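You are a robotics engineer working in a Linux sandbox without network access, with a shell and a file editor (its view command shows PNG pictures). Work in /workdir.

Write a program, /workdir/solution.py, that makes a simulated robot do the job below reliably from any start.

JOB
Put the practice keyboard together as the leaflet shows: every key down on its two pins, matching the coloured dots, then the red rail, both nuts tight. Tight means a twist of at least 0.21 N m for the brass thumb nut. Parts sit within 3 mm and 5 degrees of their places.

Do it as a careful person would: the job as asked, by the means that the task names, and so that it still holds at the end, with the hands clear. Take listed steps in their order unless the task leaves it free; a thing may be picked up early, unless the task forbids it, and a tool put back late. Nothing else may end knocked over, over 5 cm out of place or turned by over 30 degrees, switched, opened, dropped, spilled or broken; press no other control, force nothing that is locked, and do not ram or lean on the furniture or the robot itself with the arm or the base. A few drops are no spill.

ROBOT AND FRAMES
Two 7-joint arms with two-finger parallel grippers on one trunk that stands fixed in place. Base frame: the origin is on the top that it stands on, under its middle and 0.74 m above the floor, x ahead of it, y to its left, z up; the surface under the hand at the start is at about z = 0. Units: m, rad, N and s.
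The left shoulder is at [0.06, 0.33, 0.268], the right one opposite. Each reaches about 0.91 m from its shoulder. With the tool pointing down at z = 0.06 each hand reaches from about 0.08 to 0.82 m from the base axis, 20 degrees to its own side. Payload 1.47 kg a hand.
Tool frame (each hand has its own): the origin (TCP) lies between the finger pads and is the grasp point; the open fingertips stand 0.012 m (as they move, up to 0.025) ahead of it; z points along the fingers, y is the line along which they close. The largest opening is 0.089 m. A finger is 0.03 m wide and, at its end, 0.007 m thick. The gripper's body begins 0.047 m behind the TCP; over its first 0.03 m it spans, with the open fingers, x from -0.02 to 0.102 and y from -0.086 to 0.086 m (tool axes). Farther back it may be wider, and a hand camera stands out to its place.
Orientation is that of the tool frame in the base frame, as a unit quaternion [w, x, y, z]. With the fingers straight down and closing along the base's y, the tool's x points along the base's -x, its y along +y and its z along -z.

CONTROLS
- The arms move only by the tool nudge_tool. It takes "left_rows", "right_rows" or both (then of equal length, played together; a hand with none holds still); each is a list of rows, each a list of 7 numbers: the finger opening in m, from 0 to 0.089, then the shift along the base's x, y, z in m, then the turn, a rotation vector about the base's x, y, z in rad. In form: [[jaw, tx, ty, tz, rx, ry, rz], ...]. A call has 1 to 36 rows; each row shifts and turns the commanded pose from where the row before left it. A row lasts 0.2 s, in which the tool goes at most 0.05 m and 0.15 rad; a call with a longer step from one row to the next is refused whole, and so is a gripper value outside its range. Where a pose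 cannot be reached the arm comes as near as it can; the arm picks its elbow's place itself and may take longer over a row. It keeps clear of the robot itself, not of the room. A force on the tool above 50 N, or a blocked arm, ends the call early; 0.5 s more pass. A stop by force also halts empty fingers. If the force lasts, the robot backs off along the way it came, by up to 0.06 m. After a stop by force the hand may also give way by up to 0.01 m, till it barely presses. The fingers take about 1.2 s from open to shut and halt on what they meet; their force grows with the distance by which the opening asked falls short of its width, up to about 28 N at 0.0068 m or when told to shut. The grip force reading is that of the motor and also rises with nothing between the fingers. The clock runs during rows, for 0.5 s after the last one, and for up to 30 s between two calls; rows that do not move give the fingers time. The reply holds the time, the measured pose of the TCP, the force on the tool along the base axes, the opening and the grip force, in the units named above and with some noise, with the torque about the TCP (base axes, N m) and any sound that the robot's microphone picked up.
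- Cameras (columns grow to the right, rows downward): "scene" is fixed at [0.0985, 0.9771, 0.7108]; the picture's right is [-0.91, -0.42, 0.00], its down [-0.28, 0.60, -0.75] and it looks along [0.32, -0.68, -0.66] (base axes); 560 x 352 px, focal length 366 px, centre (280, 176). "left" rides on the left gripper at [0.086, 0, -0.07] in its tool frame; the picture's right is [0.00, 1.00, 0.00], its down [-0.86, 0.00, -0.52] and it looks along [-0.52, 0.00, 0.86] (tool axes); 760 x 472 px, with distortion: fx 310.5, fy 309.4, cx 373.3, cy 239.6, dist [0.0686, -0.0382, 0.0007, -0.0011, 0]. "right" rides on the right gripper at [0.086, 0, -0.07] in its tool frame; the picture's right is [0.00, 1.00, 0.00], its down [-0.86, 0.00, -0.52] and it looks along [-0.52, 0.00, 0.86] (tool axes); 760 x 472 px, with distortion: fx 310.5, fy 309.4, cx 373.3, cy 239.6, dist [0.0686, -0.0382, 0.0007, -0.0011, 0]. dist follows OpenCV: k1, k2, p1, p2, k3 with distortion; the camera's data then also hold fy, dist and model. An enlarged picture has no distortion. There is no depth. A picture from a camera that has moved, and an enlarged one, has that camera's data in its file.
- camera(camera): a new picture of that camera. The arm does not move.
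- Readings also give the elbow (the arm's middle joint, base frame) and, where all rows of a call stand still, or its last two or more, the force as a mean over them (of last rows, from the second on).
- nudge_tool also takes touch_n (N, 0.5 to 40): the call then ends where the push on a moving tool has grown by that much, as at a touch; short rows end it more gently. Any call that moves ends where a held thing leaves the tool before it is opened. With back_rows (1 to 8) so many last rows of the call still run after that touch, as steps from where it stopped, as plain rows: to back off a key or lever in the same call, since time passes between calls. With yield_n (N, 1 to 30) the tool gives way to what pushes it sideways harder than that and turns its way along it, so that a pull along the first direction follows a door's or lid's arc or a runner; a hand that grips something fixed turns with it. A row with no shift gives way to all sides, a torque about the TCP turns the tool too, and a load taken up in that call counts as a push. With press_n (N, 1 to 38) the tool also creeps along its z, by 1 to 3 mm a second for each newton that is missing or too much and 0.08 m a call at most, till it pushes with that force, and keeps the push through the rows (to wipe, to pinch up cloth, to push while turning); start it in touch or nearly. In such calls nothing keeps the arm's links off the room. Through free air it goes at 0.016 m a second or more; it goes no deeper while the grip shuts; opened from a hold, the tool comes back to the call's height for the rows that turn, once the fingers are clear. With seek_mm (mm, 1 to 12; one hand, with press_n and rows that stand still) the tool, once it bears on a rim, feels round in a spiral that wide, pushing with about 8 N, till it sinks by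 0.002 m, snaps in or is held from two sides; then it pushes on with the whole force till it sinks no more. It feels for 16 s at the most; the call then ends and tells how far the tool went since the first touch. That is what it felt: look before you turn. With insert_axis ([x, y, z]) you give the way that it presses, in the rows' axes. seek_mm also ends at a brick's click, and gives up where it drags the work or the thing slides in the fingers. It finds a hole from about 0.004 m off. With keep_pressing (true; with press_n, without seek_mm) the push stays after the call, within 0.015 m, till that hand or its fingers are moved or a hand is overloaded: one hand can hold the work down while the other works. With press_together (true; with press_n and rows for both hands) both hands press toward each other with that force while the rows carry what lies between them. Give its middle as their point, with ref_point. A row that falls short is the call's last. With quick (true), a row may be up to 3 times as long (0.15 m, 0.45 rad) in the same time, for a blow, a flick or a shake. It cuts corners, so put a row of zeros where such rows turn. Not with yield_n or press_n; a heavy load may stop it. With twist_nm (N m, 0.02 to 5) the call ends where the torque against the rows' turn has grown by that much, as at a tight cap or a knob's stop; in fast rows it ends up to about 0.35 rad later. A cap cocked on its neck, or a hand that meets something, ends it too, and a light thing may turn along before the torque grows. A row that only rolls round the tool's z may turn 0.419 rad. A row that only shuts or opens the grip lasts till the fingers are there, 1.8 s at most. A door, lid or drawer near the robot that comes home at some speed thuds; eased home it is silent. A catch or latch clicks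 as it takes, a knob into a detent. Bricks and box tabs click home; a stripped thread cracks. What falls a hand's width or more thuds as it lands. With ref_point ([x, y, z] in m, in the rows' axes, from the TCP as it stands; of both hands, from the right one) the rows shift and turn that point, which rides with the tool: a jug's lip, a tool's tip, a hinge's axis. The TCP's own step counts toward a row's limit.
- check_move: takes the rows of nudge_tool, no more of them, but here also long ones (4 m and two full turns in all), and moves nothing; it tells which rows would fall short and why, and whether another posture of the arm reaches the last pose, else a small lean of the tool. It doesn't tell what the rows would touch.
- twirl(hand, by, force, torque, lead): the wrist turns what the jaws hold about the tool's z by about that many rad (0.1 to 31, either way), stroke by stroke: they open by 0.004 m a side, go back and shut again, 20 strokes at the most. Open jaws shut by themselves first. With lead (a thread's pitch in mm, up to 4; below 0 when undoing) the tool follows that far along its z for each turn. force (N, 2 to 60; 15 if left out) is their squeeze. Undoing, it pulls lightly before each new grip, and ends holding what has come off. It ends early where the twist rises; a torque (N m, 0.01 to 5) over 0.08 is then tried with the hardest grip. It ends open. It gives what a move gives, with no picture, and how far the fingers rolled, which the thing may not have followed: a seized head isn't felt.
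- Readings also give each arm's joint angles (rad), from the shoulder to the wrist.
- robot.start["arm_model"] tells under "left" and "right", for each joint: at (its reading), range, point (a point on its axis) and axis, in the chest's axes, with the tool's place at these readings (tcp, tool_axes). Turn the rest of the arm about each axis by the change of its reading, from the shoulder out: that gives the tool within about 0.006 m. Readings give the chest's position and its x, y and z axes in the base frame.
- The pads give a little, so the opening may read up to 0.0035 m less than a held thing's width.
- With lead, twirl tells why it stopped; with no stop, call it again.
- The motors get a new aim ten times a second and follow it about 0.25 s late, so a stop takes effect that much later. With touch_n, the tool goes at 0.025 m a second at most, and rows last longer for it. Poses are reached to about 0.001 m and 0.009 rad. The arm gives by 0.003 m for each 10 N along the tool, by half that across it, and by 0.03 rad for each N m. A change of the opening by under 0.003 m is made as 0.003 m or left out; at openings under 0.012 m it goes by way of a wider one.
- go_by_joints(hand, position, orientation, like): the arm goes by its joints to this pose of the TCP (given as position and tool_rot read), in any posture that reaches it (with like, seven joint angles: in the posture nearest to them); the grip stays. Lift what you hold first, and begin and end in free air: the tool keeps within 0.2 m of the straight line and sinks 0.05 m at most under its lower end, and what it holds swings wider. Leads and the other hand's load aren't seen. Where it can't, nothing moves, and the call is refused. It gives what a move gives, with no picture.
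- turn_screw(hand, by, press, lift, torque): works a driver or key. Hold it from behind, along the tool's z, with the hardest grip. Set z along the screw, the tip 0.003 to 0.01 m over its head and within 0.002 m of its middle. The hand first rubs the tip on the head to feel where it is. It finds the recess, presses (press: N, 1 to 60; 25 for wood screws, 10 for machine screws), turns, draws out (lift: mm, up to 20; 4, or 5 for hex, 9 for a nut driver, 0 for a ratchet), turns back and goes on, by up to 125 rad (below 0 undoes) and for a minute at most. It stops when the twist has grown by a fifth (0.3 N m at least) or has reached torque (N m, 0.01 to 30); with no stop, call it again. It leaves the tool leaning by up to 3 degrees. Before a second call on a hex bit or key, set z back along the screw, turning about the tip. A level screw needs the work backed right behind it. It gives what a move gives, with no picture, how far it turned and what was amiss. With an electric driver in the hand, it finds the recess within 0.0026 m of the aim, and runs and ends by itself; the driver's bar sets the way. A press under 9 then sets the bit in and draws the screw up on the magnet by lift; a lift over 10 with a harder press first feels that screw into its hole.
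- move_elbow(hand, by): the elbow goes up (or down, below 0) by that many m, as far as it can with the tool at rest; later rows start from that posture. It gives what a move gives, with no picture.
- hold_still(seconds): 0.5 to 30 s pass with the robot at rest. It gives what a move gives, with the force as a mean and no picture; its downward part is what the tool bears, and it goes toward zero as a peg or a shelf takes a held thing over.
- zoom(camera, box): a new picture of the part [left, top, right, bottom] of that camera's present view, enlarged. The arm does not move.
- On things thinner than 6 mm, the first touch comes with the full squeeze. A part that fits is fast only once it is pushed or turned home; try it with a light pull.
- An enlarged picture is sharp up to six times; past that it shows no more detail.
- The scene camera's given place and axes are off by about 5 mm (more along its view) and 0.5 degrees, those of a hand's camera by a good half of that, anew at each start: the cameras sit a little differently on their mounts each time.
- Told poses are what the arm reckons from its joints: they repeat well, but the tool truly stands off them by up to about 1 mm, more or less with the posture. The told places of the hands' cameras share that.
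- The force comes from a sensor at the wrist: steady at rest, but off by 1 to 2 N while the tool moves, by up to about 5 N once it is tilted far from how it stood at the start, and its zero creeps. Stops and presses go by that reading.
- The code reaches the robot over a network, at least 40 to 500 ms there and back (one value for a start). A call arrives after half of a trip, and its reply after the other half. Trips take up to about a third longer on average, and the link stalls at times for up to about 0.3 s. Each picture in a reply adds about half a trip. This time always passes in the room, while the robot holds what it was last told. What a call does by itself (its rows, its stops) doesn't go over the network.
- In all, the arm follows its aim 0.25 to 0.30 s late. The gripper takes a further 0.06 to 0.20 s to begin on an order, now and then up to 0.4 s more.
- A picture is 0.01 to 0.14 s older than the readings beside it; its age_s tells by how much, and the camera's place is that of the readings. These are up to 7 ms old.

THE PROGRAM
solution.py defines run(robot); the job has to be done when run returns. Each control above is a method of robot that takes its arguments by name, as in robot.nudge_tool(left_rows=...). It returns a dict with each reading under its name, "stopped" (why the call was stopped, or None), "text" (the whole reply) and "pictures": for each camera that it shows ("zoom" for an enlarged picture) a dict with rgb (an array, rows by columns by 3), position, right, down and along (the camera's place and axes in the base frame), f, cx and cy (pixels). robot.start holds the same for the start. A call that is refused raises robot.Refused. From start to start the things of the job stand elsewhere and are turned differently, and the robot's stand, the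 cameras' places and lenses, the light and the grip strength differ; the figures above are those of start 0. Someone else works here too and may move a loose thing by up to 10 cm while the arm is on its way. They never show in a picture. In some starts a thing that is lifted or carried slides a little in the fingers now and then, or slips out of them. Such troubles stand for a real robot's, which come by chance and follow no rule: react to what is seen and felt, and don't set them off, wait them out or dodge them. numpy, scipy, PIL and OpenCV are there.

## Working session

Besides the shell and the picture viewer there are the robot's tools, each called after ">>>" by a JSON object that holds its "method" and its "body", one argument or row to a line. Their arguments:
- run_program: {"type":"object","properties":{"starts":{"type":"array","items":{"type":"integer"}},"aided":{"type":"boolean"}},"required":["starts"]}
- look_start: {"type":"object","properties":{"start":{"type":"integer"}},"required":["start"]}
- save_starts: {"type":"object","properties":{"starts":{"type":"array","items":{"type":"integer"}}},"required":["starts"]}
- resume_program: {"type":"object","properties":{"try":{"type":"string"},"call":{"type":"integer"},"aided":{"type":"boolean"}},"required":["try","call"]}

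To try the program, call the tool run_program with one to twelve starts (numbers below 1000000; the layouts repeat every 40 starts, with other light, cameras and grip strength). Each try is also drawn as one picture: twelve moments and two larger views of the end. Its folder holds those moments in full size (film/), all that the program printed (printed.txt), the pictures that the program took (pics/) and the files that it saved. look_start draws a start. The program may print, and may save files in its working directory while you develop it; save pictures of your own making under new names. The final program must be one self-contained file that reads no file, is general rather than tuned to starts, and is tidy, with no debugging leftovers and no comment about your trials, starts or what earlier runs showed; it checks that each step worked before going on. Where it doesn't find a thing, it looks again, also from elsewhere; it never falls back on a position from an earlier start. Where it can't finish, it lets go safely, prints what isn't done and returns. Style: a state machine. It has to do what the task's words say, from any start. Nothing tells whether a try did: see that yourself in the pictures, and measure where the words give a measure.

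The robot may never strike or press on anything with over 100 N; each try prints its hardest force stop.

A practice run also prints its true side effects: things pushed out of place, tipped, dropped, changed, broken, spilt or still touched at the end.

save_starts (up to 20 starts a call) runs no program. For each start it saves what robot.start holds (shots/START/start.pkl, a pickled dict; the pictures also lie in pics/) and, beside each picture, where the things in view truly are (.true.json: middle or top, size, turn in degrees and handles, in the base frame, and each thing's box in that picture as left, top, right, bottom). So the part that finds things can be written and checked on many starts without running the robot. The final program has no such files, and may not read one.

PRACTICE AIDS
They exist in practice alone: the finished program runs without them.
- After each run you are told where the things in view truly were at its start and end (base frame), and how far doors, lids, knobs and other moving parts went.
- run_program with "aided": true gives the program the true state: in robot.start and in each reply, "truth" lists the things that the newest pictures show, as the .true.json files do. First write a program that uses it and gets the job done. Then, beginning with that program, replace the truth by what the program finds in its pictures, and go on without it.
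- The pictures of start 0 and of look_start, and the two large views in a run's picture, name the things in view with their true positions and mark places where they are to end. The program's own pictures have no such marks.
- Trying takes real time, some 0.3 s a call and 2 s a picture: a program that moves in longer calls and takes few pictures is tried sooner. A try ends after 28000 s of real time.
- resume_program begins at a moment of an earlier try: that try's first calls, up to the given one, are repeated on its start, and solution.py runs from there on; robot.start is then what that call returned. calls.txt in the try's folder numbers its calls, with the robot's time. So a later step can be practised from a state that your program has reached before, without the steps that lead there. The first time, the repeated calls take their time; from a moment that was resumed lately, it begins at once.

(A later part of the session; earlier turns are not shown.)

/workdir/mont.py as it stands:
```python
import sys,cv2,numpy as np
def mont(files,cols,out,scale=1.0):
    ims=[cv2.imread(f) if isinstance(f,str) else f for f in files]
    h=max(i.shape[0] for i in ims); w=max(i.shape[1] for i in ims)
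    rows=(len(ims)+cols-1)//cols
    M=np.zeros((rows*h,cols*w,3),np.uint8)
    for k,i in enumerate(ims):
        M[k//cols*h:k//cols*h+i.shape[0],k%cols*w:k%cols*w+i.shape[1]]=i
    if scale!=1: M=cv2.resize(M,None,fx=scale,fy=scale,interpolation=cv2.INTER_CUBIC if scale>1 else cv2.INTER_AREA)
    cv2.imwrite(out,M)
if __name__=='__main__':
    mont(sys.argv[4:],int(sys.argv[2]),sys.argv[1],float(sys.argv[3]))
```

>>> {"method": "run_program", "body": {
  "starts": [190,191,192,193,194,195,196,197,198,199]
}}

```text
start 190: the program ran to its end; ended at 1393 s after 658 calls; force stops 0; side effects: none; picture: runs/070_start190/film.png
truly, at the start (base frame, m): key frame middle [0.434, -0.012, 0.042], turned -94.0 degrees; white c key middle [0.407, -0.303, 0.011], turned -90.0 degrees; white d key middle [0.361, 0.207, 0.011], turned -83.0 degrees; white e key middle [0.377, -0.168, 0.011], turned -90.0 degrees; white f key middle [0.408, -0.398, 0.011], turned -90.0 degrees; white g key middle [0.374, 0.146, 0.011], turned -93.0 degrees; white a key middle [0.379, -0.249, 0.011], turned -91.0 degrees; white b key middle [0.316, 0.447, 0.011], turned 93.0 degrees; white top c key middle [0.325, 0.317, 0.011], turned -87.0 degrees; black key middle [0.118, 0.115, 0.017], turned -21.0 degrees; black key middle [0.407, 0.262, 0.017], turned -92.0 degrees; black key middle [0.403, 0.393, 0.017], turned -90.0 degrees; black key middle [0.415, -0.207, 0.017], turned -90.0 degrees; black key middle [0.396, -0.354, 0.017], turned -85.0 degrees; key stop rail middle [0.205, -0.05, 0.007], turned -90.0 degrees; brass thumb nut middle [0.184, 0.255, 0.008], turned -174.0 degrees
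truly, at the end (base frame, m): key frame middle [0.434, -0.012, 0.042], turned -94.0 degrees; white c key middle [0.445, 0.07, 0.042], turned -94.0 degrees; white d key middle [0.444, 0.046, 0.042], turned -94.0 degrees; white e key middle [0.442, 0.023, 0.042], turned -94.0 degrees; white f key middle [0.441, -0.001, 0.042], turned -94.0 degrees; white g key middle [0.439, -0.024, 0.042], turned -94.0 degrees; white a key middle [0.438, -0.047, 0.042], turned -93.0 degrees; white b key middle [0.436, -0.071, 0.042], turned -94.0 degrees; white top c key middle [0.435, -0.094, 0.042], turned -94.0 degrees; black key middle [0.463, -0.064, 0.048], turned -93.0 degrees; black key middle [0.47, 0.059, 0.048], turned -94.0 degrees; black key middle [0.468, 0.03, 0.048], turned -94.0 degrees; black key middle [0.465, -0.011, 0.048], turned -94.0 degrees; black key middle [0.463, -0.037, 0.048], turned -94.0 degrees; key stop rail middle [0.515, -0.018, 0.064], turned -94.0 degrees; brass thumb nut middle [0.508, -0.121, 0.079], turned 37.0 degrees

start 191: the program ran to its end; ended at 1453 s after 715 calls; force stops 0; side effects: none; picture: runs/070_start191/film.png
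truly, at the start (base frame, m): key frame middle [0.441, -0.016, 0.042], turned -93.0 degrees; white c key middle [0.373, -0.293, 0.011], turned -89.0 degrees; white d key middle [0.39, 0.23, 0.011], turned -90.0 degrees; white e key middle [0.39, -0.164, 0.011], turned -90.0 degrees; white f key middle [0.39, -0.384, 0.011], turned -90.0 degrees; white g key middle [0.383, 0.144, 0.011], turned -89.0 degrees; white a key middle [0.367, -0.242, 0.011], turned -91.0 degrees; white b key middle [0.392, 0.404, 0.011], turned -90.0 degrees; white top c key middle [0.372, 0.484, 0.011], turned -107.0 degrees; black key middle [0.409, 0.186, 0.017], turned -93.0 degrees; black key middle [0.277, 0.312, 0.017], turned -82.0 degrees; black key middle [0.409, 0.367, 0.017], turned -88.0 degrees; black key middle [0.415, -0.207, 0.017], turned -90.0 degrees; black key middle [0.354, -0.345, 0.017], turned -87.0 degrees; key stop rail middle [0.173, 0.139, 0.007], turned -73.0 degrees; brass thumb nut middle [0.151, -0.13, 0.008], turned 62.0 degrees
truly, at the end (base frame, m): key frame middle [0.441, -0.016, 0.042], turned -93.0 degrees; white c key middle [0.451, 0.067, 0.042], turned -92.0 degrees; white d key middle [0.45, 0.043, 0.042], turned -92.0 degrees; white e key middle [0.449, 0.019, 0.042], turned -93.0 degrees; white f key middle [0.448, -0.004, 0.042], turned -93.0 degrees; white g key middle [0.446, -0.028, 0.042], turned -93.0 degrees; white a key middle [0.444, -0.051, 0.042], turned -93.0 degrees; white b key middle [0.445, -0.074, 0.042], turned -92.0 degrees; white top c key middle [0.443, -0.098, 0.042], turned -93.0 degrees; black key middle [0.475, 0.056, 0.048], turned -93.0 degrees; black key middle [0.47, -0.067, 0.048], turned -92.0 degrees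; black key middle [0.471, -0.04, 0.048], turned -92.0 degrees; black key middle [0.473, 0.027, 0.048], turned -93.0 degrees; black key middle [0.472, -0.014, 0.048], turned -93.0 degrees; key stop rail middle [0.521, -0.019, 0.064], turned -92.0 degrees; brass thumb nut middle [0.526, 0.085, 0.079], turned 97.0 degrees
While fitting white key top C, a part has slipped out of the left hand.

start 192: the program ran to its end; ended at 1752 s after 755 calls; force stops 0; side effects: none; picture: runs/070_start192/film.png
truly, at the start (base frame, m): key frame middle [0.352, 0.148, 0.042], turned -88.0 degrees; white c key middle [0.34, -0.148, 0.011], turned -90.0 degrees; white d key middle [0.321, 0.384, 0.011], turned -92.0 degrees; white e key middle [0.327, -0.018, 0.011], turned -87.0 degrees; white f key middle [0.422, -0.257, 0.011], turned -99.0 degrees; white g key middle [0.34, 0.294, 0.011], turned -90.0 degrees; white a key middle [0.291, -0.098, 0.011], turned 94.0 degrees; white b key middle [0.169, 0.597, 0.011], turned -105.0 degrees; white top c key middle [0.325, 0.466, 0.011], turned -88.0 degrees; black key middle [0.268, 0.343, 0.017], turned -90.0 degrees; black key middle [0.366, 0.423, 0.017], turned -90.0 degrees; black key middle [0.349, 0.523, 0.017], turned -93.0 degrees; black key middle [0.365, -0.057, 0.017], turned -90.0 degrees; black key middle [0.404, -0.194, 0.017], turned -89.0 degrees; key stop rail middle [0.165, 0.134, 0.007], turned -90.0 degrees; brass thumb nut middle [0.114, 0.195, 0.008], turned -15.0 degrees
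truly, at the end (base frame, m): key frame middle [0.352, 0.148, 0.042], turned -88.0 degrees; white c key middle [0.354, 0.23, 0.042], turned -88.0 degrees; white d key middle [0.356, 0.206, 0.042], turned -88.0 degrees; white e key middle [0.356, 0.183, 0.042], turned -88.0 degrees; white f key middle [0.358, 0.16, 0.042], turned -88.0 degrees; white g key middle [0.359, 0.136, 0.042], turned -88.0 degrees; white a key middle [0.359, 0.113, 0.042], turned -88.0 degrees; white b key middle [0.36, 0.089, 0.042], turned -87.0 degrees; white top c key middle [0.361, 0.066, 0.042], turned -88.0 degrees; black key middle [0.383, 0.153, 0.048], turned -87.0 degrees; black key middle [0.38, 0.222, 0.048], turned -88.0 degrees; black key middle [0.381, 0.194, 0.048], turned -87.0 degrees; black key middle [0.384, 0.126, 0.048], turned -87.0 degrees; black key middle [0.385, 0.098, 0.048], turned -88.0 degrees; key stop rail middle [0.433, 0.152, 0.064], turned -88.0 degrees; brass thumb nut middle [0.428, 0.255, 0.079], turned -135.0 degrees
While fitting white key B, a part has slipped out of the left hand.

start 193: the program ran to its end; ended at 1370 s after 690 calls; force stops 0; side effects: none; picture: runs/070_start193/film.png
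truly, at the start (base frame, m): key frame middle [0.442, 0.14, 0.042], turned -92.0 degrees; white c key middle [0.39, -0.148, 0.011], turned -90.0 degrees; white d key middle [0.383, 0.375, 0.011], turned -89.0 degrees; white e key middle [0.353, -0.019, 0.011], turned -85.0 degrees; white f key middle [0.436, -0.267, 0.011], turned 84.0 degrees; white g key middle [0.39, 0.294, 0.011], turned -90.0 degrees; white a key middle [0.322, -0.084, 0.011], turned 88.0 degrees; white b key middle [0.289, 0.611, 0.011], turned -58.0 degrees; white top c key middle [0.39, 0.465, 0.011], turned -90.0 degrees; black key middle [0.416, 0.337, 0.017], turned -90.0 degrees; black key middle [0.395, 0.429, 0.017], turned -88.0 degrees; black key middle [0.416, 0.508, 0.017], turned -90.0 degrees; black key middle [0.11, -0.085, 0.017], turned -16.0 degrees; black key middle [0.419, -0.211, 0.017], turned -88.0 degrees; key stop rail middle [0.223, 0.149, 0.007], turned -98.0 degrees; brass thumb nut middle [0.104, 0.152, 0.008], turned 169.0 degrees
truly, at the end (base frame, m): key frame middle [0.442, 0.14, 0.042], turned -92.0 degrees; white c key middle [0.451, 0.222, 0.042], turned -92.0 degrees; white d key middle [0.45, 0.199, 0.042], turned -92.0 degrees; white e key middle [0.449, 0.175, 0.042], turned -92.0 degrees; white f key middle [0.448, 0.151, 0.042], turned -92.0 degrees; white g key middle [0.448, 0.128, 0.042], turned -92.0 degrees; white a key middle [0.446, 0.104, 0.042], turned -93.0 degrees; white b key middle [0.445, 0.081, 0.042], turned -92.0 degrees; white top c key middle [0.445, 0.057, 0.042], turned -92.0 degrees; black key middle [0.476, 0.211, 0.048], turned -92.0 degrees; black key middle [0.475, 0.183, 0.048], turned -93.0 degrees; black key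 middle [0.473, 0.142, 0.048], turned -92.0 degrees; black key middle [0.471, 0.088, 0.048], turned -92.0 degrees; black key middle [0.472, 0.116, 0.048], turned -92.0 degrees; key stop rail middle [0.521, 0.137, 0.064], turned -92.0 degrees; brass thumb nut middle [0.518, 0.033, 0.079], turned 66.0 degrees

start 194: the program ran to its end; ended at 1421 s after 679 calls; force stops 0; side effects: none; picture: runs/070_start194/film.png
truly, at the start (base frame, m): key frame middle [0.441, -0.005, 0.042], turned -90.0 degrees; white c key middle [0.428, -0.306, 0.011], turned -90.0 degrees; white d key middle [0.391, 0.232, 0.011], turned -87.0 degrees; white e key middle [0.381, -0.167, 0.011], turned -92.0 degrees; white f key middle [0.488, -0.42, 0.011], turned 106.0 degrees; white g key middle [0.39, 0.144, 0.011], turned -90.0 degrees; white a key middle [0.373, -0.254, 0.011], turned 95.0 degrees; white b key middle [0.311, 0.426, 0.011], turned -99.0 degrees; white top c key middle [0.378, 0.316, 0.011], turned -93.0 degrees; black key middle [0.416, 0.187, 0.017], turned -90.0 degrees; black key middle [0.416, 0.273, 0.017], turned -90.0 degrees; black key middle [0.4, 0.364, 0.017], turned -93.0 degrees; black key middle [0.415, -0.207, 0.017], turned -90.0 degrees; black key middle [0.415, -0.341, 0.017], turned -90.0 degrees; key stop rail middle [0.193, -0.062, 0.007], turned -86.0 degrees; brass thumb nut middle [0.188, 0.201, 0.008], turned 154.0 degrees
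truly, at the end (base frame, m): key frame middle [0.441, -0.005, 0.042], turned -90.0 degrees; white c key middle [0.447, 0.077, 0.042], turned -90.0 degrees; white d key middle [0.446, 0.054, 0.042], turned -89.0 degrees; white e key middle [0.446, 0.03, 0.042], turned -90.0 degrees; white f key middle [0.447, 0.007, 0.042], turned -90.0 degrees; white g key middle [0.448, -0.016, 0.042], turned -89.0 degrees; white a key middle [0.447, -0.04, 0.042], turned -89.0 degrees; white b key middle [0.448, -0.063, 0.042], turned -89.0 degrees; white top c key middle [0.448, -0.087, 0.042], turned -90.0 degrees; black key middle [0.472, 0.069, 0.048], turned -90.0 degrees; black key middle [0.471, 0.04, 0.048], turned -89.0 degrees; black key middle [0.473, -0.054, 0.048], turned -89.0 degrees; black key middle [0.472, -0.001, 0.048], turned -89.0 degrees; black key middle [0.472, -0.028, 0.048], turned -89.0 degrees; key stop rail middle [0.522, -0.005, 0.064], turned -90.0 degrees; brass thumb nut middle [0.521, 0.1, 0.079], turned 165.0 degrees

start 195: the program ran to its end; ended at 1651 s after 669 calls; force stops 0; side effects: none; picture: runs/070_start195/film.png
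truly, at the start (base frame, m): key frame middle [0.414, 0.186, 0.042], turned -91.0 degrees; white c key middle [0.358, -0.126, 0.011], turned -91.0 degrees; white d key middle [0.215, 0.428, 0.011], turned -89.0 degrees; white e key middle [0.399, 0.03, 0.011], turned -89.0 degrees; white f key middle [0.555, -0.217, 0.011], turned 92.0 degrees; white g key middle [0.348, 0.337, 0.011], turned -91.0 degrees; white a key middle [0.459, -0.078, 0.011], turned -92.0 degrees; white b key middle [0.254, 0.611, 0.011], turned -92.0 degrees; white top c key middle [0.39, 0.515, 0.011], turned -90.0 degrees; black key middle [0.416, 0.387, 0.017], turned -90.0 degrees; black key middle [0.327, 0.703, 0.017], turned 100.0 degrees; black key middle [0.383, 0.566, 0.017], turned -91.0 degrees; black key middle [0.448, -0.027, 0.017], turned -90.0 degrees; black key middle [0.113, -0.092, 0.017], turned 8.0 degrees; key stop rail middle [0.133, 0.158, 0.007], turned 126.0 degrees; brass thumb nut middle [0.424, 0.442, 0.008], turned -115.0 degrees
truly, at the end (base frame, m): key frame middle [0.415, 0.186, 0.042], turned -91.0 degrees; white c key middle [0.421, 0.268, 0.042], turned -91.0 degrees; white d key middle [0.421, 0.244, 0.042], turned -91.0 degrees; white e key middle [0.42, 0.221, 0.042], turned -91.0 degrees; white f key middle [0.421, 0.198, 0.042], turned -91.0 degrees; white g key middle [0.419, 0.174, 0.042], turned -91.0 degrees; white a key middle [0.42, 0.15, 0.042], turned -91.0 degrees; white b key middle [0.419, 0.127, 0.042], turned -91.0 degrees; white top c key middle [0.419, 0.104, 0.042], turned -91.0 degrees; black key middle [0.447, 0.259, 0.048], turned -91.0 degrees; black key middle [0.446, 0.189, 0.048], turned -91.0 degrees; black key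 middle [0.446, 0.23, 0.048], turned -91.0 degrees; black key middle [0.445, 0.162, 0.048], turned -91.0 degrees; black key middle [0.445, 0.135, 0.048], turned -91.0 degrees; key stop rail middle [0.494, 0.186, 0.064], turned -91.0 degrees; brass thumb nut middle [0.496, 0.289, 0.079], turned -147.0 degrees

start 196: the program ran to its end; ended at 1573 s after 735 calls; force stops 0; side effects: none; picture: runs/070_start196/film.png
truly, at the start (base frame, m): key frame middle [0.412, 0.38, 0.042], turned -91.0 degrees; white c key middle [0.41, 0.106, 0.011], turned -90.0 degrees; white d key middle [0.39, 0.63, 0.011], turned -90.0 degrees; white e key middle [0.375, 0.237, 0.011], turned -90.0 degrees; white f key middle [0.525, -0.049, 0.011], turned 86.0 degrees; white g key middle [0.39, 0.544, 0.011], turned -90.0 degrees; white a key middle [0.395, 0.15, 0.011], turned -88.0 degrees; white b key middle [0.323, 0.858, 0.011], turned -81.0 degrees; white top c key middle [0.395, 0.673, 0.011], turned -91.0 degrees; black key middle [0.416, 0.587, 0.017], turned -90.0 degrees; black key middle [0.377, 0.791, 0.017], turned -93.0 degrees; black key middle [0.351, 0.737, 0.017], turned -86.0 degrees; black key middle [0.437, 0.197, 0.017], turned -87.0 degrees; black key middle [0.451, 0.026, 0.017], turned -86.0 degrees; key stop rail middle [0.092, 0.506, 0.007], turned -69.0 degrees; brass thumb nut middle [0.223, 0.585, 0.008], turned 174.0 degrees
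truly, at the end (base frame, m): key frame middle [0.412, 0.38, 0.042], turned -91.0 degrees; white c key middle [0.42, 0.462, 0.042], turned -91.0 degrees; white d key middle [0.418, 0.439, 0.042], turned -91.0 degrees; white e key middle [0.418, 0.416, 0.042], turned -91.0 degrees; white f key middle [0.418, 0.392, 0.042], turned -91.0 degrees; white g key middle [0.418, 0.369, 0.042], turned -91.0 degrees; white a key middle [0.417, 0.345, 0.042], turned -92.0 degrees; white b key middle [0.416, 0.321, 0.042], turned -91.0 degrees; white top c key middle [0.416, 0.298, 0.042], turned -92.0 degrees; black key middle [0.443, 0.424, 0.048], turned -91.0 degrees; black key middle [0.442, 0.329, 0.048], turned -91.0 degrees; black key middle [0.442, 0.356, 0.048], turned -91.0 degrees; black key middle [0.444, 0.453, 0.048], turned -91.0 degrees; black key middle [0.442, 0.383, 0.048], turned -91.0 degrees; key stop rail middle [0.492, 0.379, 0.064], turned -91.0 degrees; brass thumb nut middle [0.495, 0.483, 0.079], turned 116.0 degrees

start 197: the program ran to its end; ended at 1618 s after 751 calls; force stops 0; side effects: none; picture: runs/070_start197/film.png
truly, at the start (base frame, m): key frame middle [0.394, -0.006, 0.042], turned -88.0 degrees; white c key middle [0.451, -0.298, 0.011], turned -86.0 degrees; white d key middle [0.39, 0.23, 0.011], turned -90.0 degrees; white e key middle [0.36, -0.204, 0.011], turned -92.0 degrees; white f key middle [0.39, -0.384, 0.011], turned -90.0 degrees; white g key middle [0.39, 0.144, 0.011], turned -90.0 degrees; white a key middle [0.39, -0.25, 0.011], turned -90.0 degrees; white b key middle [0.37, 0.433, 0.011], turned -100.0 degrees; white top c key middle [0.39, 0.315, 0.011], turned -90.0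 degrees; black key middle [0.416, 0.187, 0.017], turned -90.0 degrees; black key middle [0.416, 0.273, 0.017], turned -90.0 degrees; black key middle [0.392, 0.355, 0.017], turned -90.0 degrees; black key middle [0.517, -0.45, 0.017], turned 83.0 degrees; black key middle [0.432, -0.348, 0.017], turned -92.0 degrees; key stop rail middle [0.123, -0.022, 0.007], turned 97.0 degrees; brass thumb nut middle [0.133, 0.232, 0.008], turned 37.0 degrees
truly, at the end (base frame, m): key frame middle [0.394, -0.005, 0.042], turned -88.0 degrees; white c key middle [0.397, 0.077, 0.042], turned -88.0 degrees; white d key middle [0.397, 0.053, 0.042], turned -88.0 degrees; white e key middle [0.399, 0.03, 0.042], turned -88.0 degrees; white f key middle [0.399, 0.006, 0.042], turned -88.0 degrees; black key middle [0.421, 0.068, 0.048], turned -88.0 degrees; brass thumb nut middle [0.478, -0.106, 0.079], turned -131.0 degrees; tall valve middle [0.29, -0.565, 0.057], turned -90.0 degrees; tall valve middle [0.36, -0.631, 0.057], turned -90.0 degrees; short valve middle [0.29, -0.631, 0.041], turned -90.0 degrees; tall valve middle [0.36, -0.565, 0.057], turned -90.0 degrees; fat valve middle [0.43, -0.631, 0.062], turned -90.0 degrees; tall valve middle [0.43, -0.565, 0.057], turned -90.0 degrees; large valve block middle [0.36, -0.598, 0.009], turned -90.0 degrees; amplifier chassis middle [0.385, -0.86, 0.052], turned -90.0 degrees
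While fitting thumb nut 2, a part has slipped out of the left hand.

start 198: the program ran to its end; ended at 1634 s after 743 calls; force stops 0; side effects: none; picture: runs/070_start198/film.png
truly, at the start (base frame, m): key frame middle [0.394, 0.194, 0.042], turned -89.0 degrees; white c key middle [0.396, -0.097, 0.011], turned -90.0 degrees; white d key middle [0.378, 0.426, 0.011], turned -85.0 degrees; white e key middle [0.347, 0.042, 0.011], turned -90.0 degrees; white f key middle [0.427, -0.252, 0.011], turned 91.0 degrees; white g key middle [0.371, 0.363, 0.011], turned -87.0 degrees; white a key middle [0.39, -0.05, 0.011], turned -90.0 degrees; white b key middle [0.378, 0.598, 0.011], turned -90.0 degrees; white top c key middle [0.375, 0.52, 0.011], turned -88.0 degrees; black key middle [0.322, 0.691, 0.017], turned -75.0 degrees; black key middle [0.117, 0.509, 0.017], turned 166.0 degrees; black key middle [0.416, 0.558, 0.017], turned -90.0 degrees; black key middle [0.418, 0.005, 0.017], turned -90.0 degrees; black key middle [0.347, -0.185, 0.017], turned -81.0 degrees; key stop rail middle [0.183, 0.172, 0.007], turned -89.0 degrees; brass thumb nut middle [0.097, 0.021, 0.008], turned 136.0 degrees
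truly, at the end (base frame, m): key frame middle [0.394, 0.195, 0.042], turned -89.0 degrees; white c key middle [0.398, 0.277, 0.042], turned -89.0 degrees; white d key middle [0.399, 0.254, 0.042], turned -89.0 degrees; white e key middle [0.399, 0.23, 0.042], turned -89.0 degrees; white f key middle [0.4, 0.207, 0.042], turned -89.0 degrees; white g key middle [0.401, 0.183, 0.042], turned -89.0 degrees; white a key middle [0.401, 0.16, 0.042], turned -89.0 degrees; white b key middle [0.402, 0.136, 0.042], turned -89.0 degrees; white top c key middle [0.402, 0.113, 0.042], turned -89.0 degrees; black key middle [0.426, 0.199, 0.048], turned -89.0 degrees; black key middle [0.426, 0.145, 0.048], turned -89.0 degrees; black key middle [0.424, 0.268, 0.048], turned -88.0 degrees; black key middle [0.425, 0.24, 0.048], turned -89.0 degrees; black key middle [0.425, 0.172, 0.048], turned -89.0 degrees; key stop rail middle [0.475, 0.197, 0.064], turned -89.0 degrees; brass thumb nut middle [0.477, 0.093, 0.079], turned 31.0 degrees
While fitting black key 2, a part has slipped out of the left hand.
While fitting red rail, a part has slipped out of the left hand.

start 199: the program ran to its end; ended at 1247 s after 637 calls; force stops 0; side effects: none; picture: runs/070_start199/film.png
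truly, at the start (base frame, m): key frame middle [0.413, 0.092, 0.042], turned -92.0 degrees; white c key middle [0.264, -0.217, 0.011], turned -88.0 degrees; white d key middle [0.373, 0.333, 0.011], turned -88.0 degrees; white e key middle [0.399, -0.061, 0.011], turned -89.0 degrees; white f key middle [0.325, -0.269, 0.011], turned -93.0 degrees; white g key middle [0.369, 0.242, 0.011], turned -92.0 degrees; white a key middle [0.348, -0.164, 0.011], turned -85.0 degrees; white b key middle [0.274, 0.568, 0.011], turned 77.0 degrees; white top c key middle [0.389, 0.416, 0.011], turned -88.0 degrees; black key middle [0.416, 0.287, 0.017], turned -90.0 degrees; black key middle [0.416, 0.373, 0.017], turned -90.0 degrees; black key middle [0.416, 0.458, 0.017], turned -90.0 degrees; black key middle [0.485, -0.11, 0.017], turned 85.0 degrees; black key middle [0.324, -0.382, 0.017], turned 73.0 degrees; key stop rail middle [0.197, 0.075, 0.007], turned -80.0 degrees; brass thumb nut middle [0.121, 0.123, 0.008], turned -89.0 degrees
truly, at the end (base frame, m): key frame middle [0.413, 0.092, 0.042], turned -92.0 degrees; white c key middle [0.422, 0.174, 0.042], turned -92.0 degrees; white d key middle [0.421, 0.15, 0.042], turned -92.0 degrees; white e key middle [0.42, 0.126, 0.042], turned -92.0 degrees; white f key middle [0.42, 0.103, 0.042], turned -92.0 degrees; white g key middle [0.419, 0.08, 0.042], turned -92.0 degrees; white a key middle [0.417, 0.056, 0.042], turned -92.0 degrees; white b key middle [0.417, 0.033, 0.042], turned -92.0 degrees; white top c key middle [0.416, 0.009, 0.042], turned -92.0 degrees; black key middle [0.447, 0.163, 0.048], turned -92.0 degrees; black key middle [0.446, 0.135, 0.048], turned -92.0 degrees; black key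 middle [0.445, 0.094, 0.048], turned -92.0 degrees; black key middle [0.443, 0.067, 0.048], turned -92.0 degrees; black key middle [0.441, 0.04, 0.048], turned -92.0 degrees; brass thumb nut middle [0.489, -0.015, 0.079], turned 42.0 degrees; tall valve middle [0.36, -0.531, 0.057], turned -90.0 degrees
```

```bash
cd /workdir && cat last.py first.py; for s in 190 191 192 193 194 195 196 197 198 199; do echo "== $s"; cat runs/070_start$s/printed.txt; done; python3 last.py 070; cp v/a.png v/last070.png; python3 first.py 070; cp v/a.png v/first070.png
```

```text
import sys,glob,cv2,numpy as np
from mont import mont
ims=[]
for d in sorted(glob.glob(f'runs/{sys.argv[1]}_start*')):
    fs=sorted([f for f in glob.glob(d+'/pics/*.png') if 'scene' not in f],key=lambda f:int(f.split('/')[-1].split('_')[0]))
    im=cv2.imread(fs[-1])[20:400,130:630].copy(); cv2.putText(im,d.split('start')[1]+' '+fs[-1].split('/')[-1],(5,20),0,.7,(0,255,255),2); ims.append(im)
    print(d,repr(open(d+'/printed.txt').read()),fs[-1])
mont(ims,4,'v/a.png',1)
import sys,glob,cv2,json,numpy as np
from mont import mont
ims=[]
for d in sorted(glob.glob(f'runs/{sys.argv[1]}_start*')):
    fs=sorted([f for f in glob.glob(d+'/pics/*.png') if 'scene' not in f],key=lambda f:int(f.split('/')[-1].split('_')[0]))
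    ns=[int(f.split('/')[-1].split('_')[0]) for f in fs]
    gaps=[i for i in range(1,len(fs)) if ns[i]-ns[i-1]>60]
    f=fs[gaps[0]]
    im=cv2.imread(f)[20:400,130:630].copy(); cv2.putText(im,d.split('start')[1]+' '+f.split('/')[-1],(5,20),0,.7,(0,255,255),2); ims.append(im)
    print(d,[(ns[i-1],ns[i]) for i in gaps])
mont(ims,4,'v/a.png',.8)
== 190
== 191
While fitting white key top C, a part has slipped out of the left hand.
== 192
While fitting white key B, a part has slipped out of the left hand.
== 193
== 194
== 195
== 196
== 197
While fitting thumb nut 2, a part has slipped out of the left hand.
== 198
While fitting black key 2, a part has slipped out of the left hand.
While fitting red rail, a part has slipped out of the left hand.
== 199
runs/070_start190 '' runs/070_start190/pics/716_right.png
runs/070_start191 'While fitting white key top C, a part has slipped out of the left hand.\n' runs/070_start191/pics/774_right.png
runs/070_start192 'While fitting white key B, a part has slipped out of the left hand.\n' runs/070_start192/pics/815_left.png
runs/070_start193 '' runs/070_start193/pics/744_right.png
runs/070_start194 '' runs/070_start194/pics/737_right.png
runs/070_start195 '' runs/070_start195/pics/727_left.png
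runs/070_start196 '' runs/070_start196/pics/791_left.png
runs/070_start197 'While fitting thumb nut 2, a part has slipped out of the left hand.\n' runs/070_start197/pics/812_right.png
runs/070_start198 'While fitting black key 2, a part has slipped out of the left hand.\nWhile fitting red rail, a part has slipped out of the left hand.\n' runs/070_start198/pics/803_left.png
runs/070_start199 '' runs/070_start199/pics/691_right.png
runs/070_start190 [(479, 580), (616, 716)]
runs/070_start191 [(556, 656), (674, 774)]
runs/070_start192 [(583, 695), (725, 815)]
runs/070_start193 [(477, 590), (613, 744)]
runs/070_start194 [(504, 598), (637, 737)]
runs/070_start195 [(494, 611), (627, 727)]
runs/070_start196 [(493, 637), (675, 791)]
runs/070_start197 [(502, 603), (712, 812)]
runs/070_start198 [(556, 672), (703, 803)]
runs/070_start199 [(450, 560), (595, 691)]
```

View /workdir/runs/070_start197/film.png

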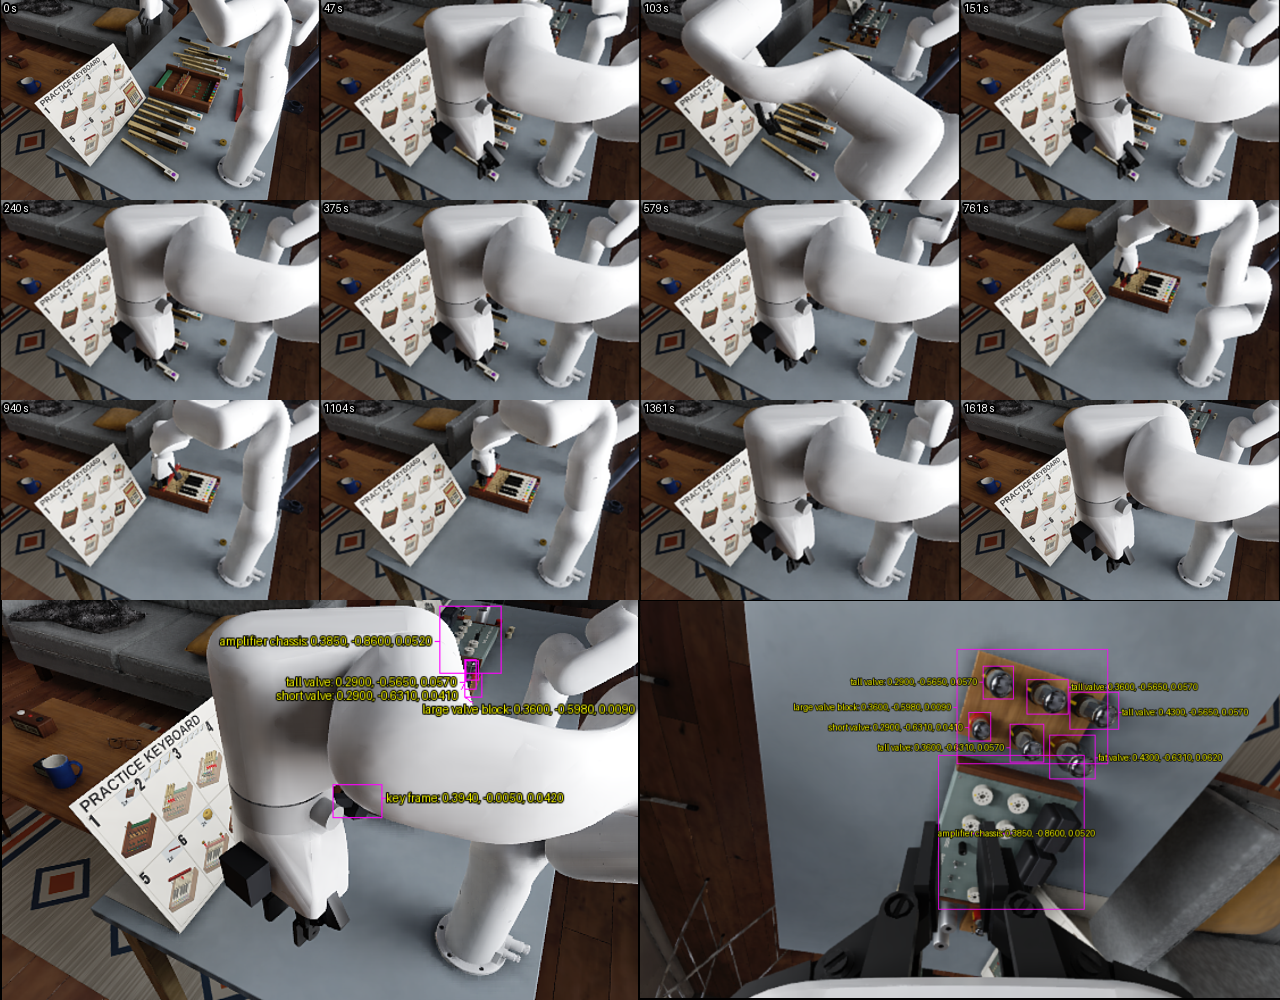

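View /workdir/v/last070.png

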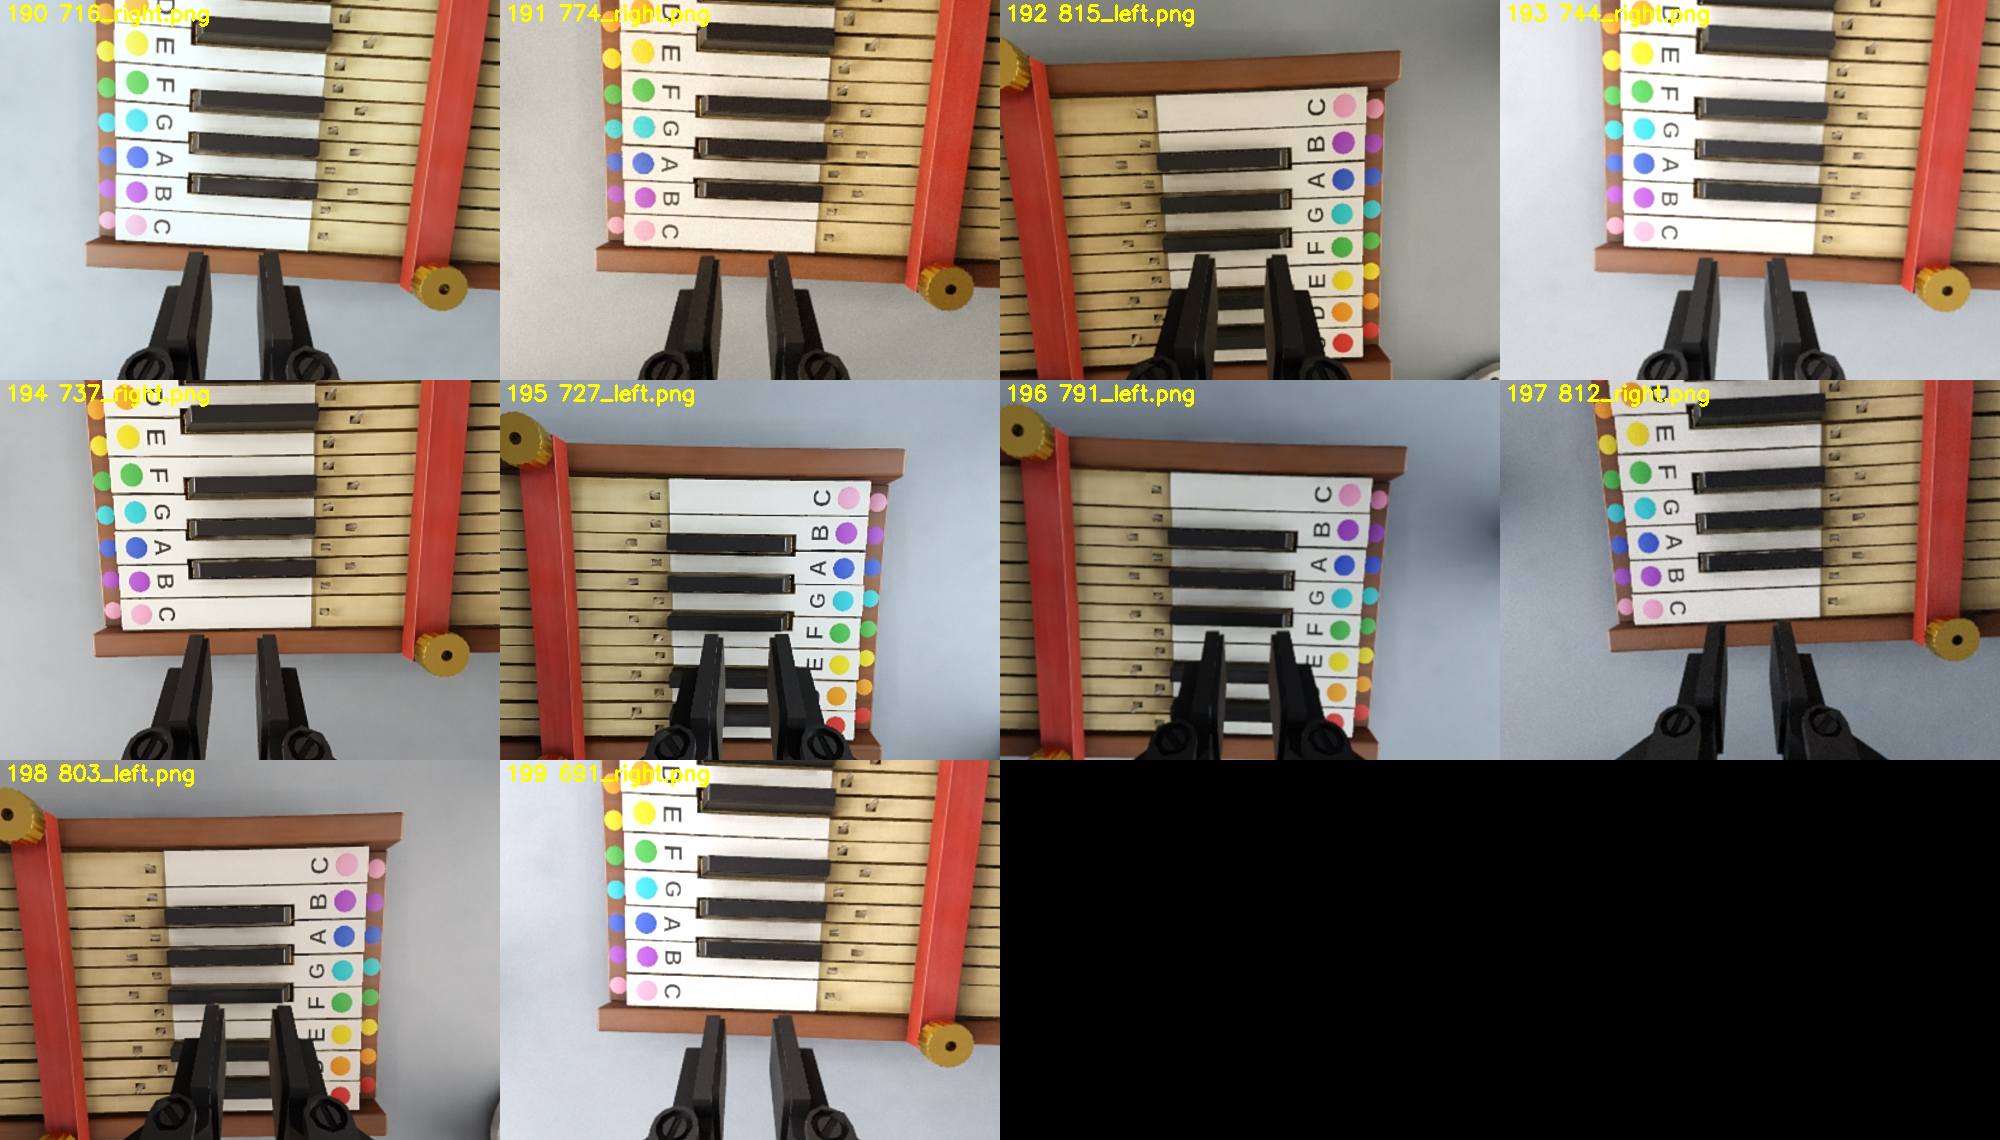

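View /workdir/v/first070.png

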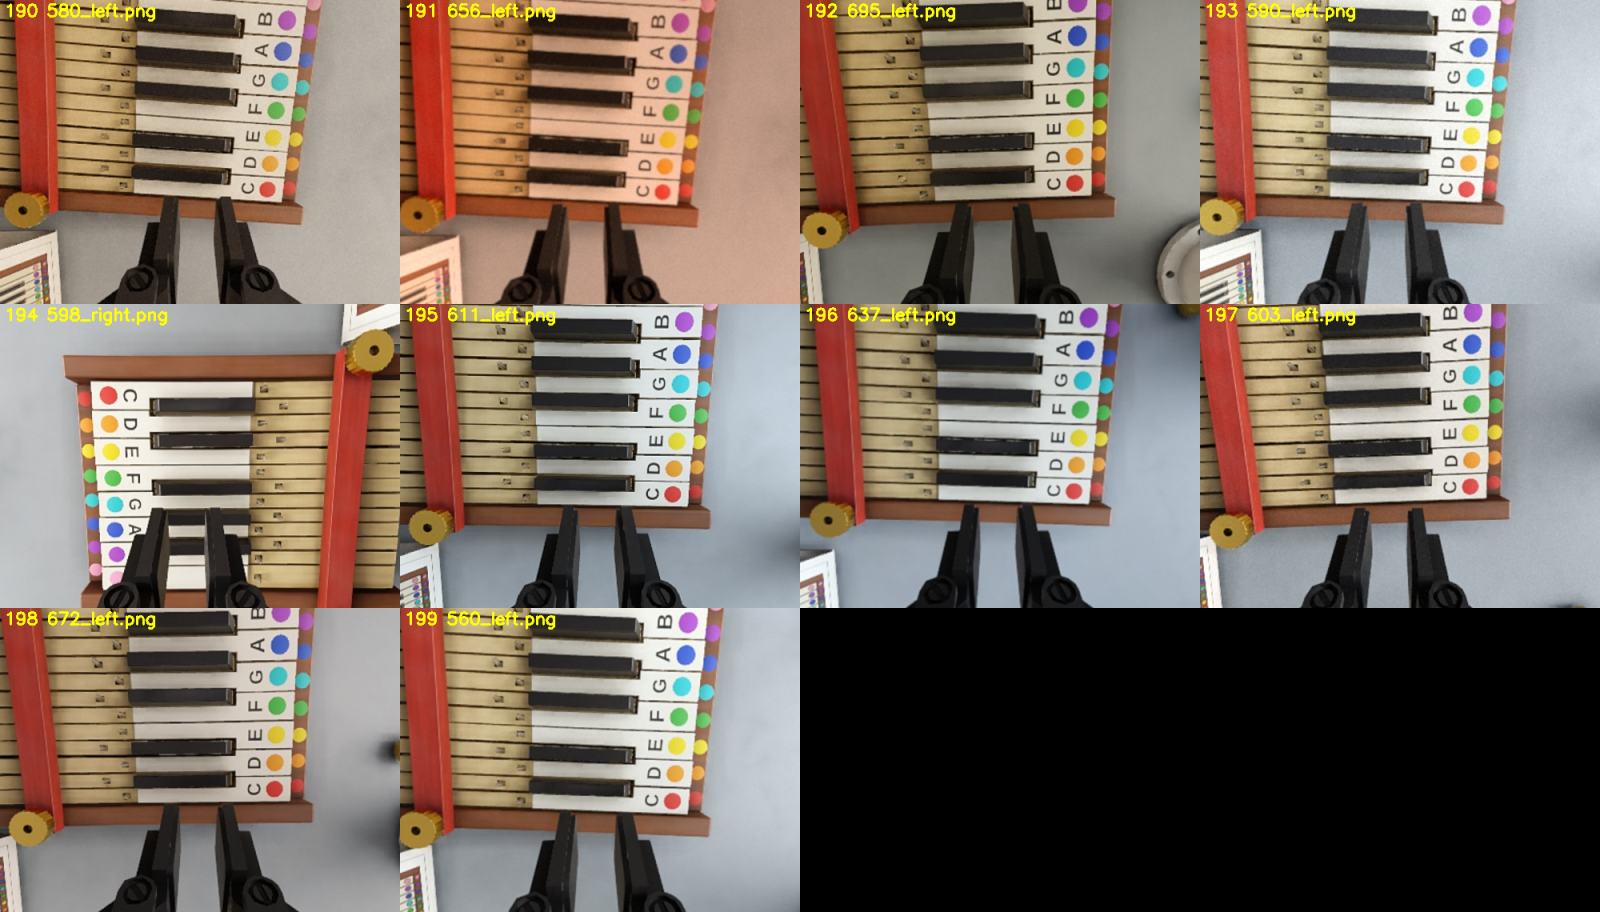

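```bash
cd /workdir; ls runs/070_start197; tail -30 runs/070_start197/calls.txt | cut -c1-260
```

```text
calls.txt
film
film.png
pics
printed.txt
solution.py
722 1564.8 s nudge_tool
723 1569.5 s nudge_tool
724 1570.9 s nudge_tool
725 1574.8 s nudge_tool
726 1576.3 s nudge_tool
727 1577.7 s nudge_tool
728 1579.1 s nudge_tool
729 1580.4 s nudge_tool
730 1582.0 s nudge_tool
731 1583.3 s nudge_tool
732 1584.6 s nudge_tool
733 1586.2 s nudge_tool
734 1587.5 s nudge_tool
735 1589.5 s nudge_tool
736 1591.0 s nudge_tool
737 1592.6 s nudge_tool
738 1594.1 s nudge_tool
739 1595.6 s nudge_tool
740 1597.2 s nudge_tool
741 1598.7 s nudge_tool
742 1600.3 s nudge_tool
743 1603.6 s nudge_tool
744 1605.0 s nudge_tool
745 1606.5 s nudge_tool
746 1609.7 s nudge_tool
747 1609.9 s camera
748 1611.8 s nudge_tool
749 1613.4 s nudge_tool
750 1617.0 s nudge_tool
751 1618.1 s go_by_joints
```

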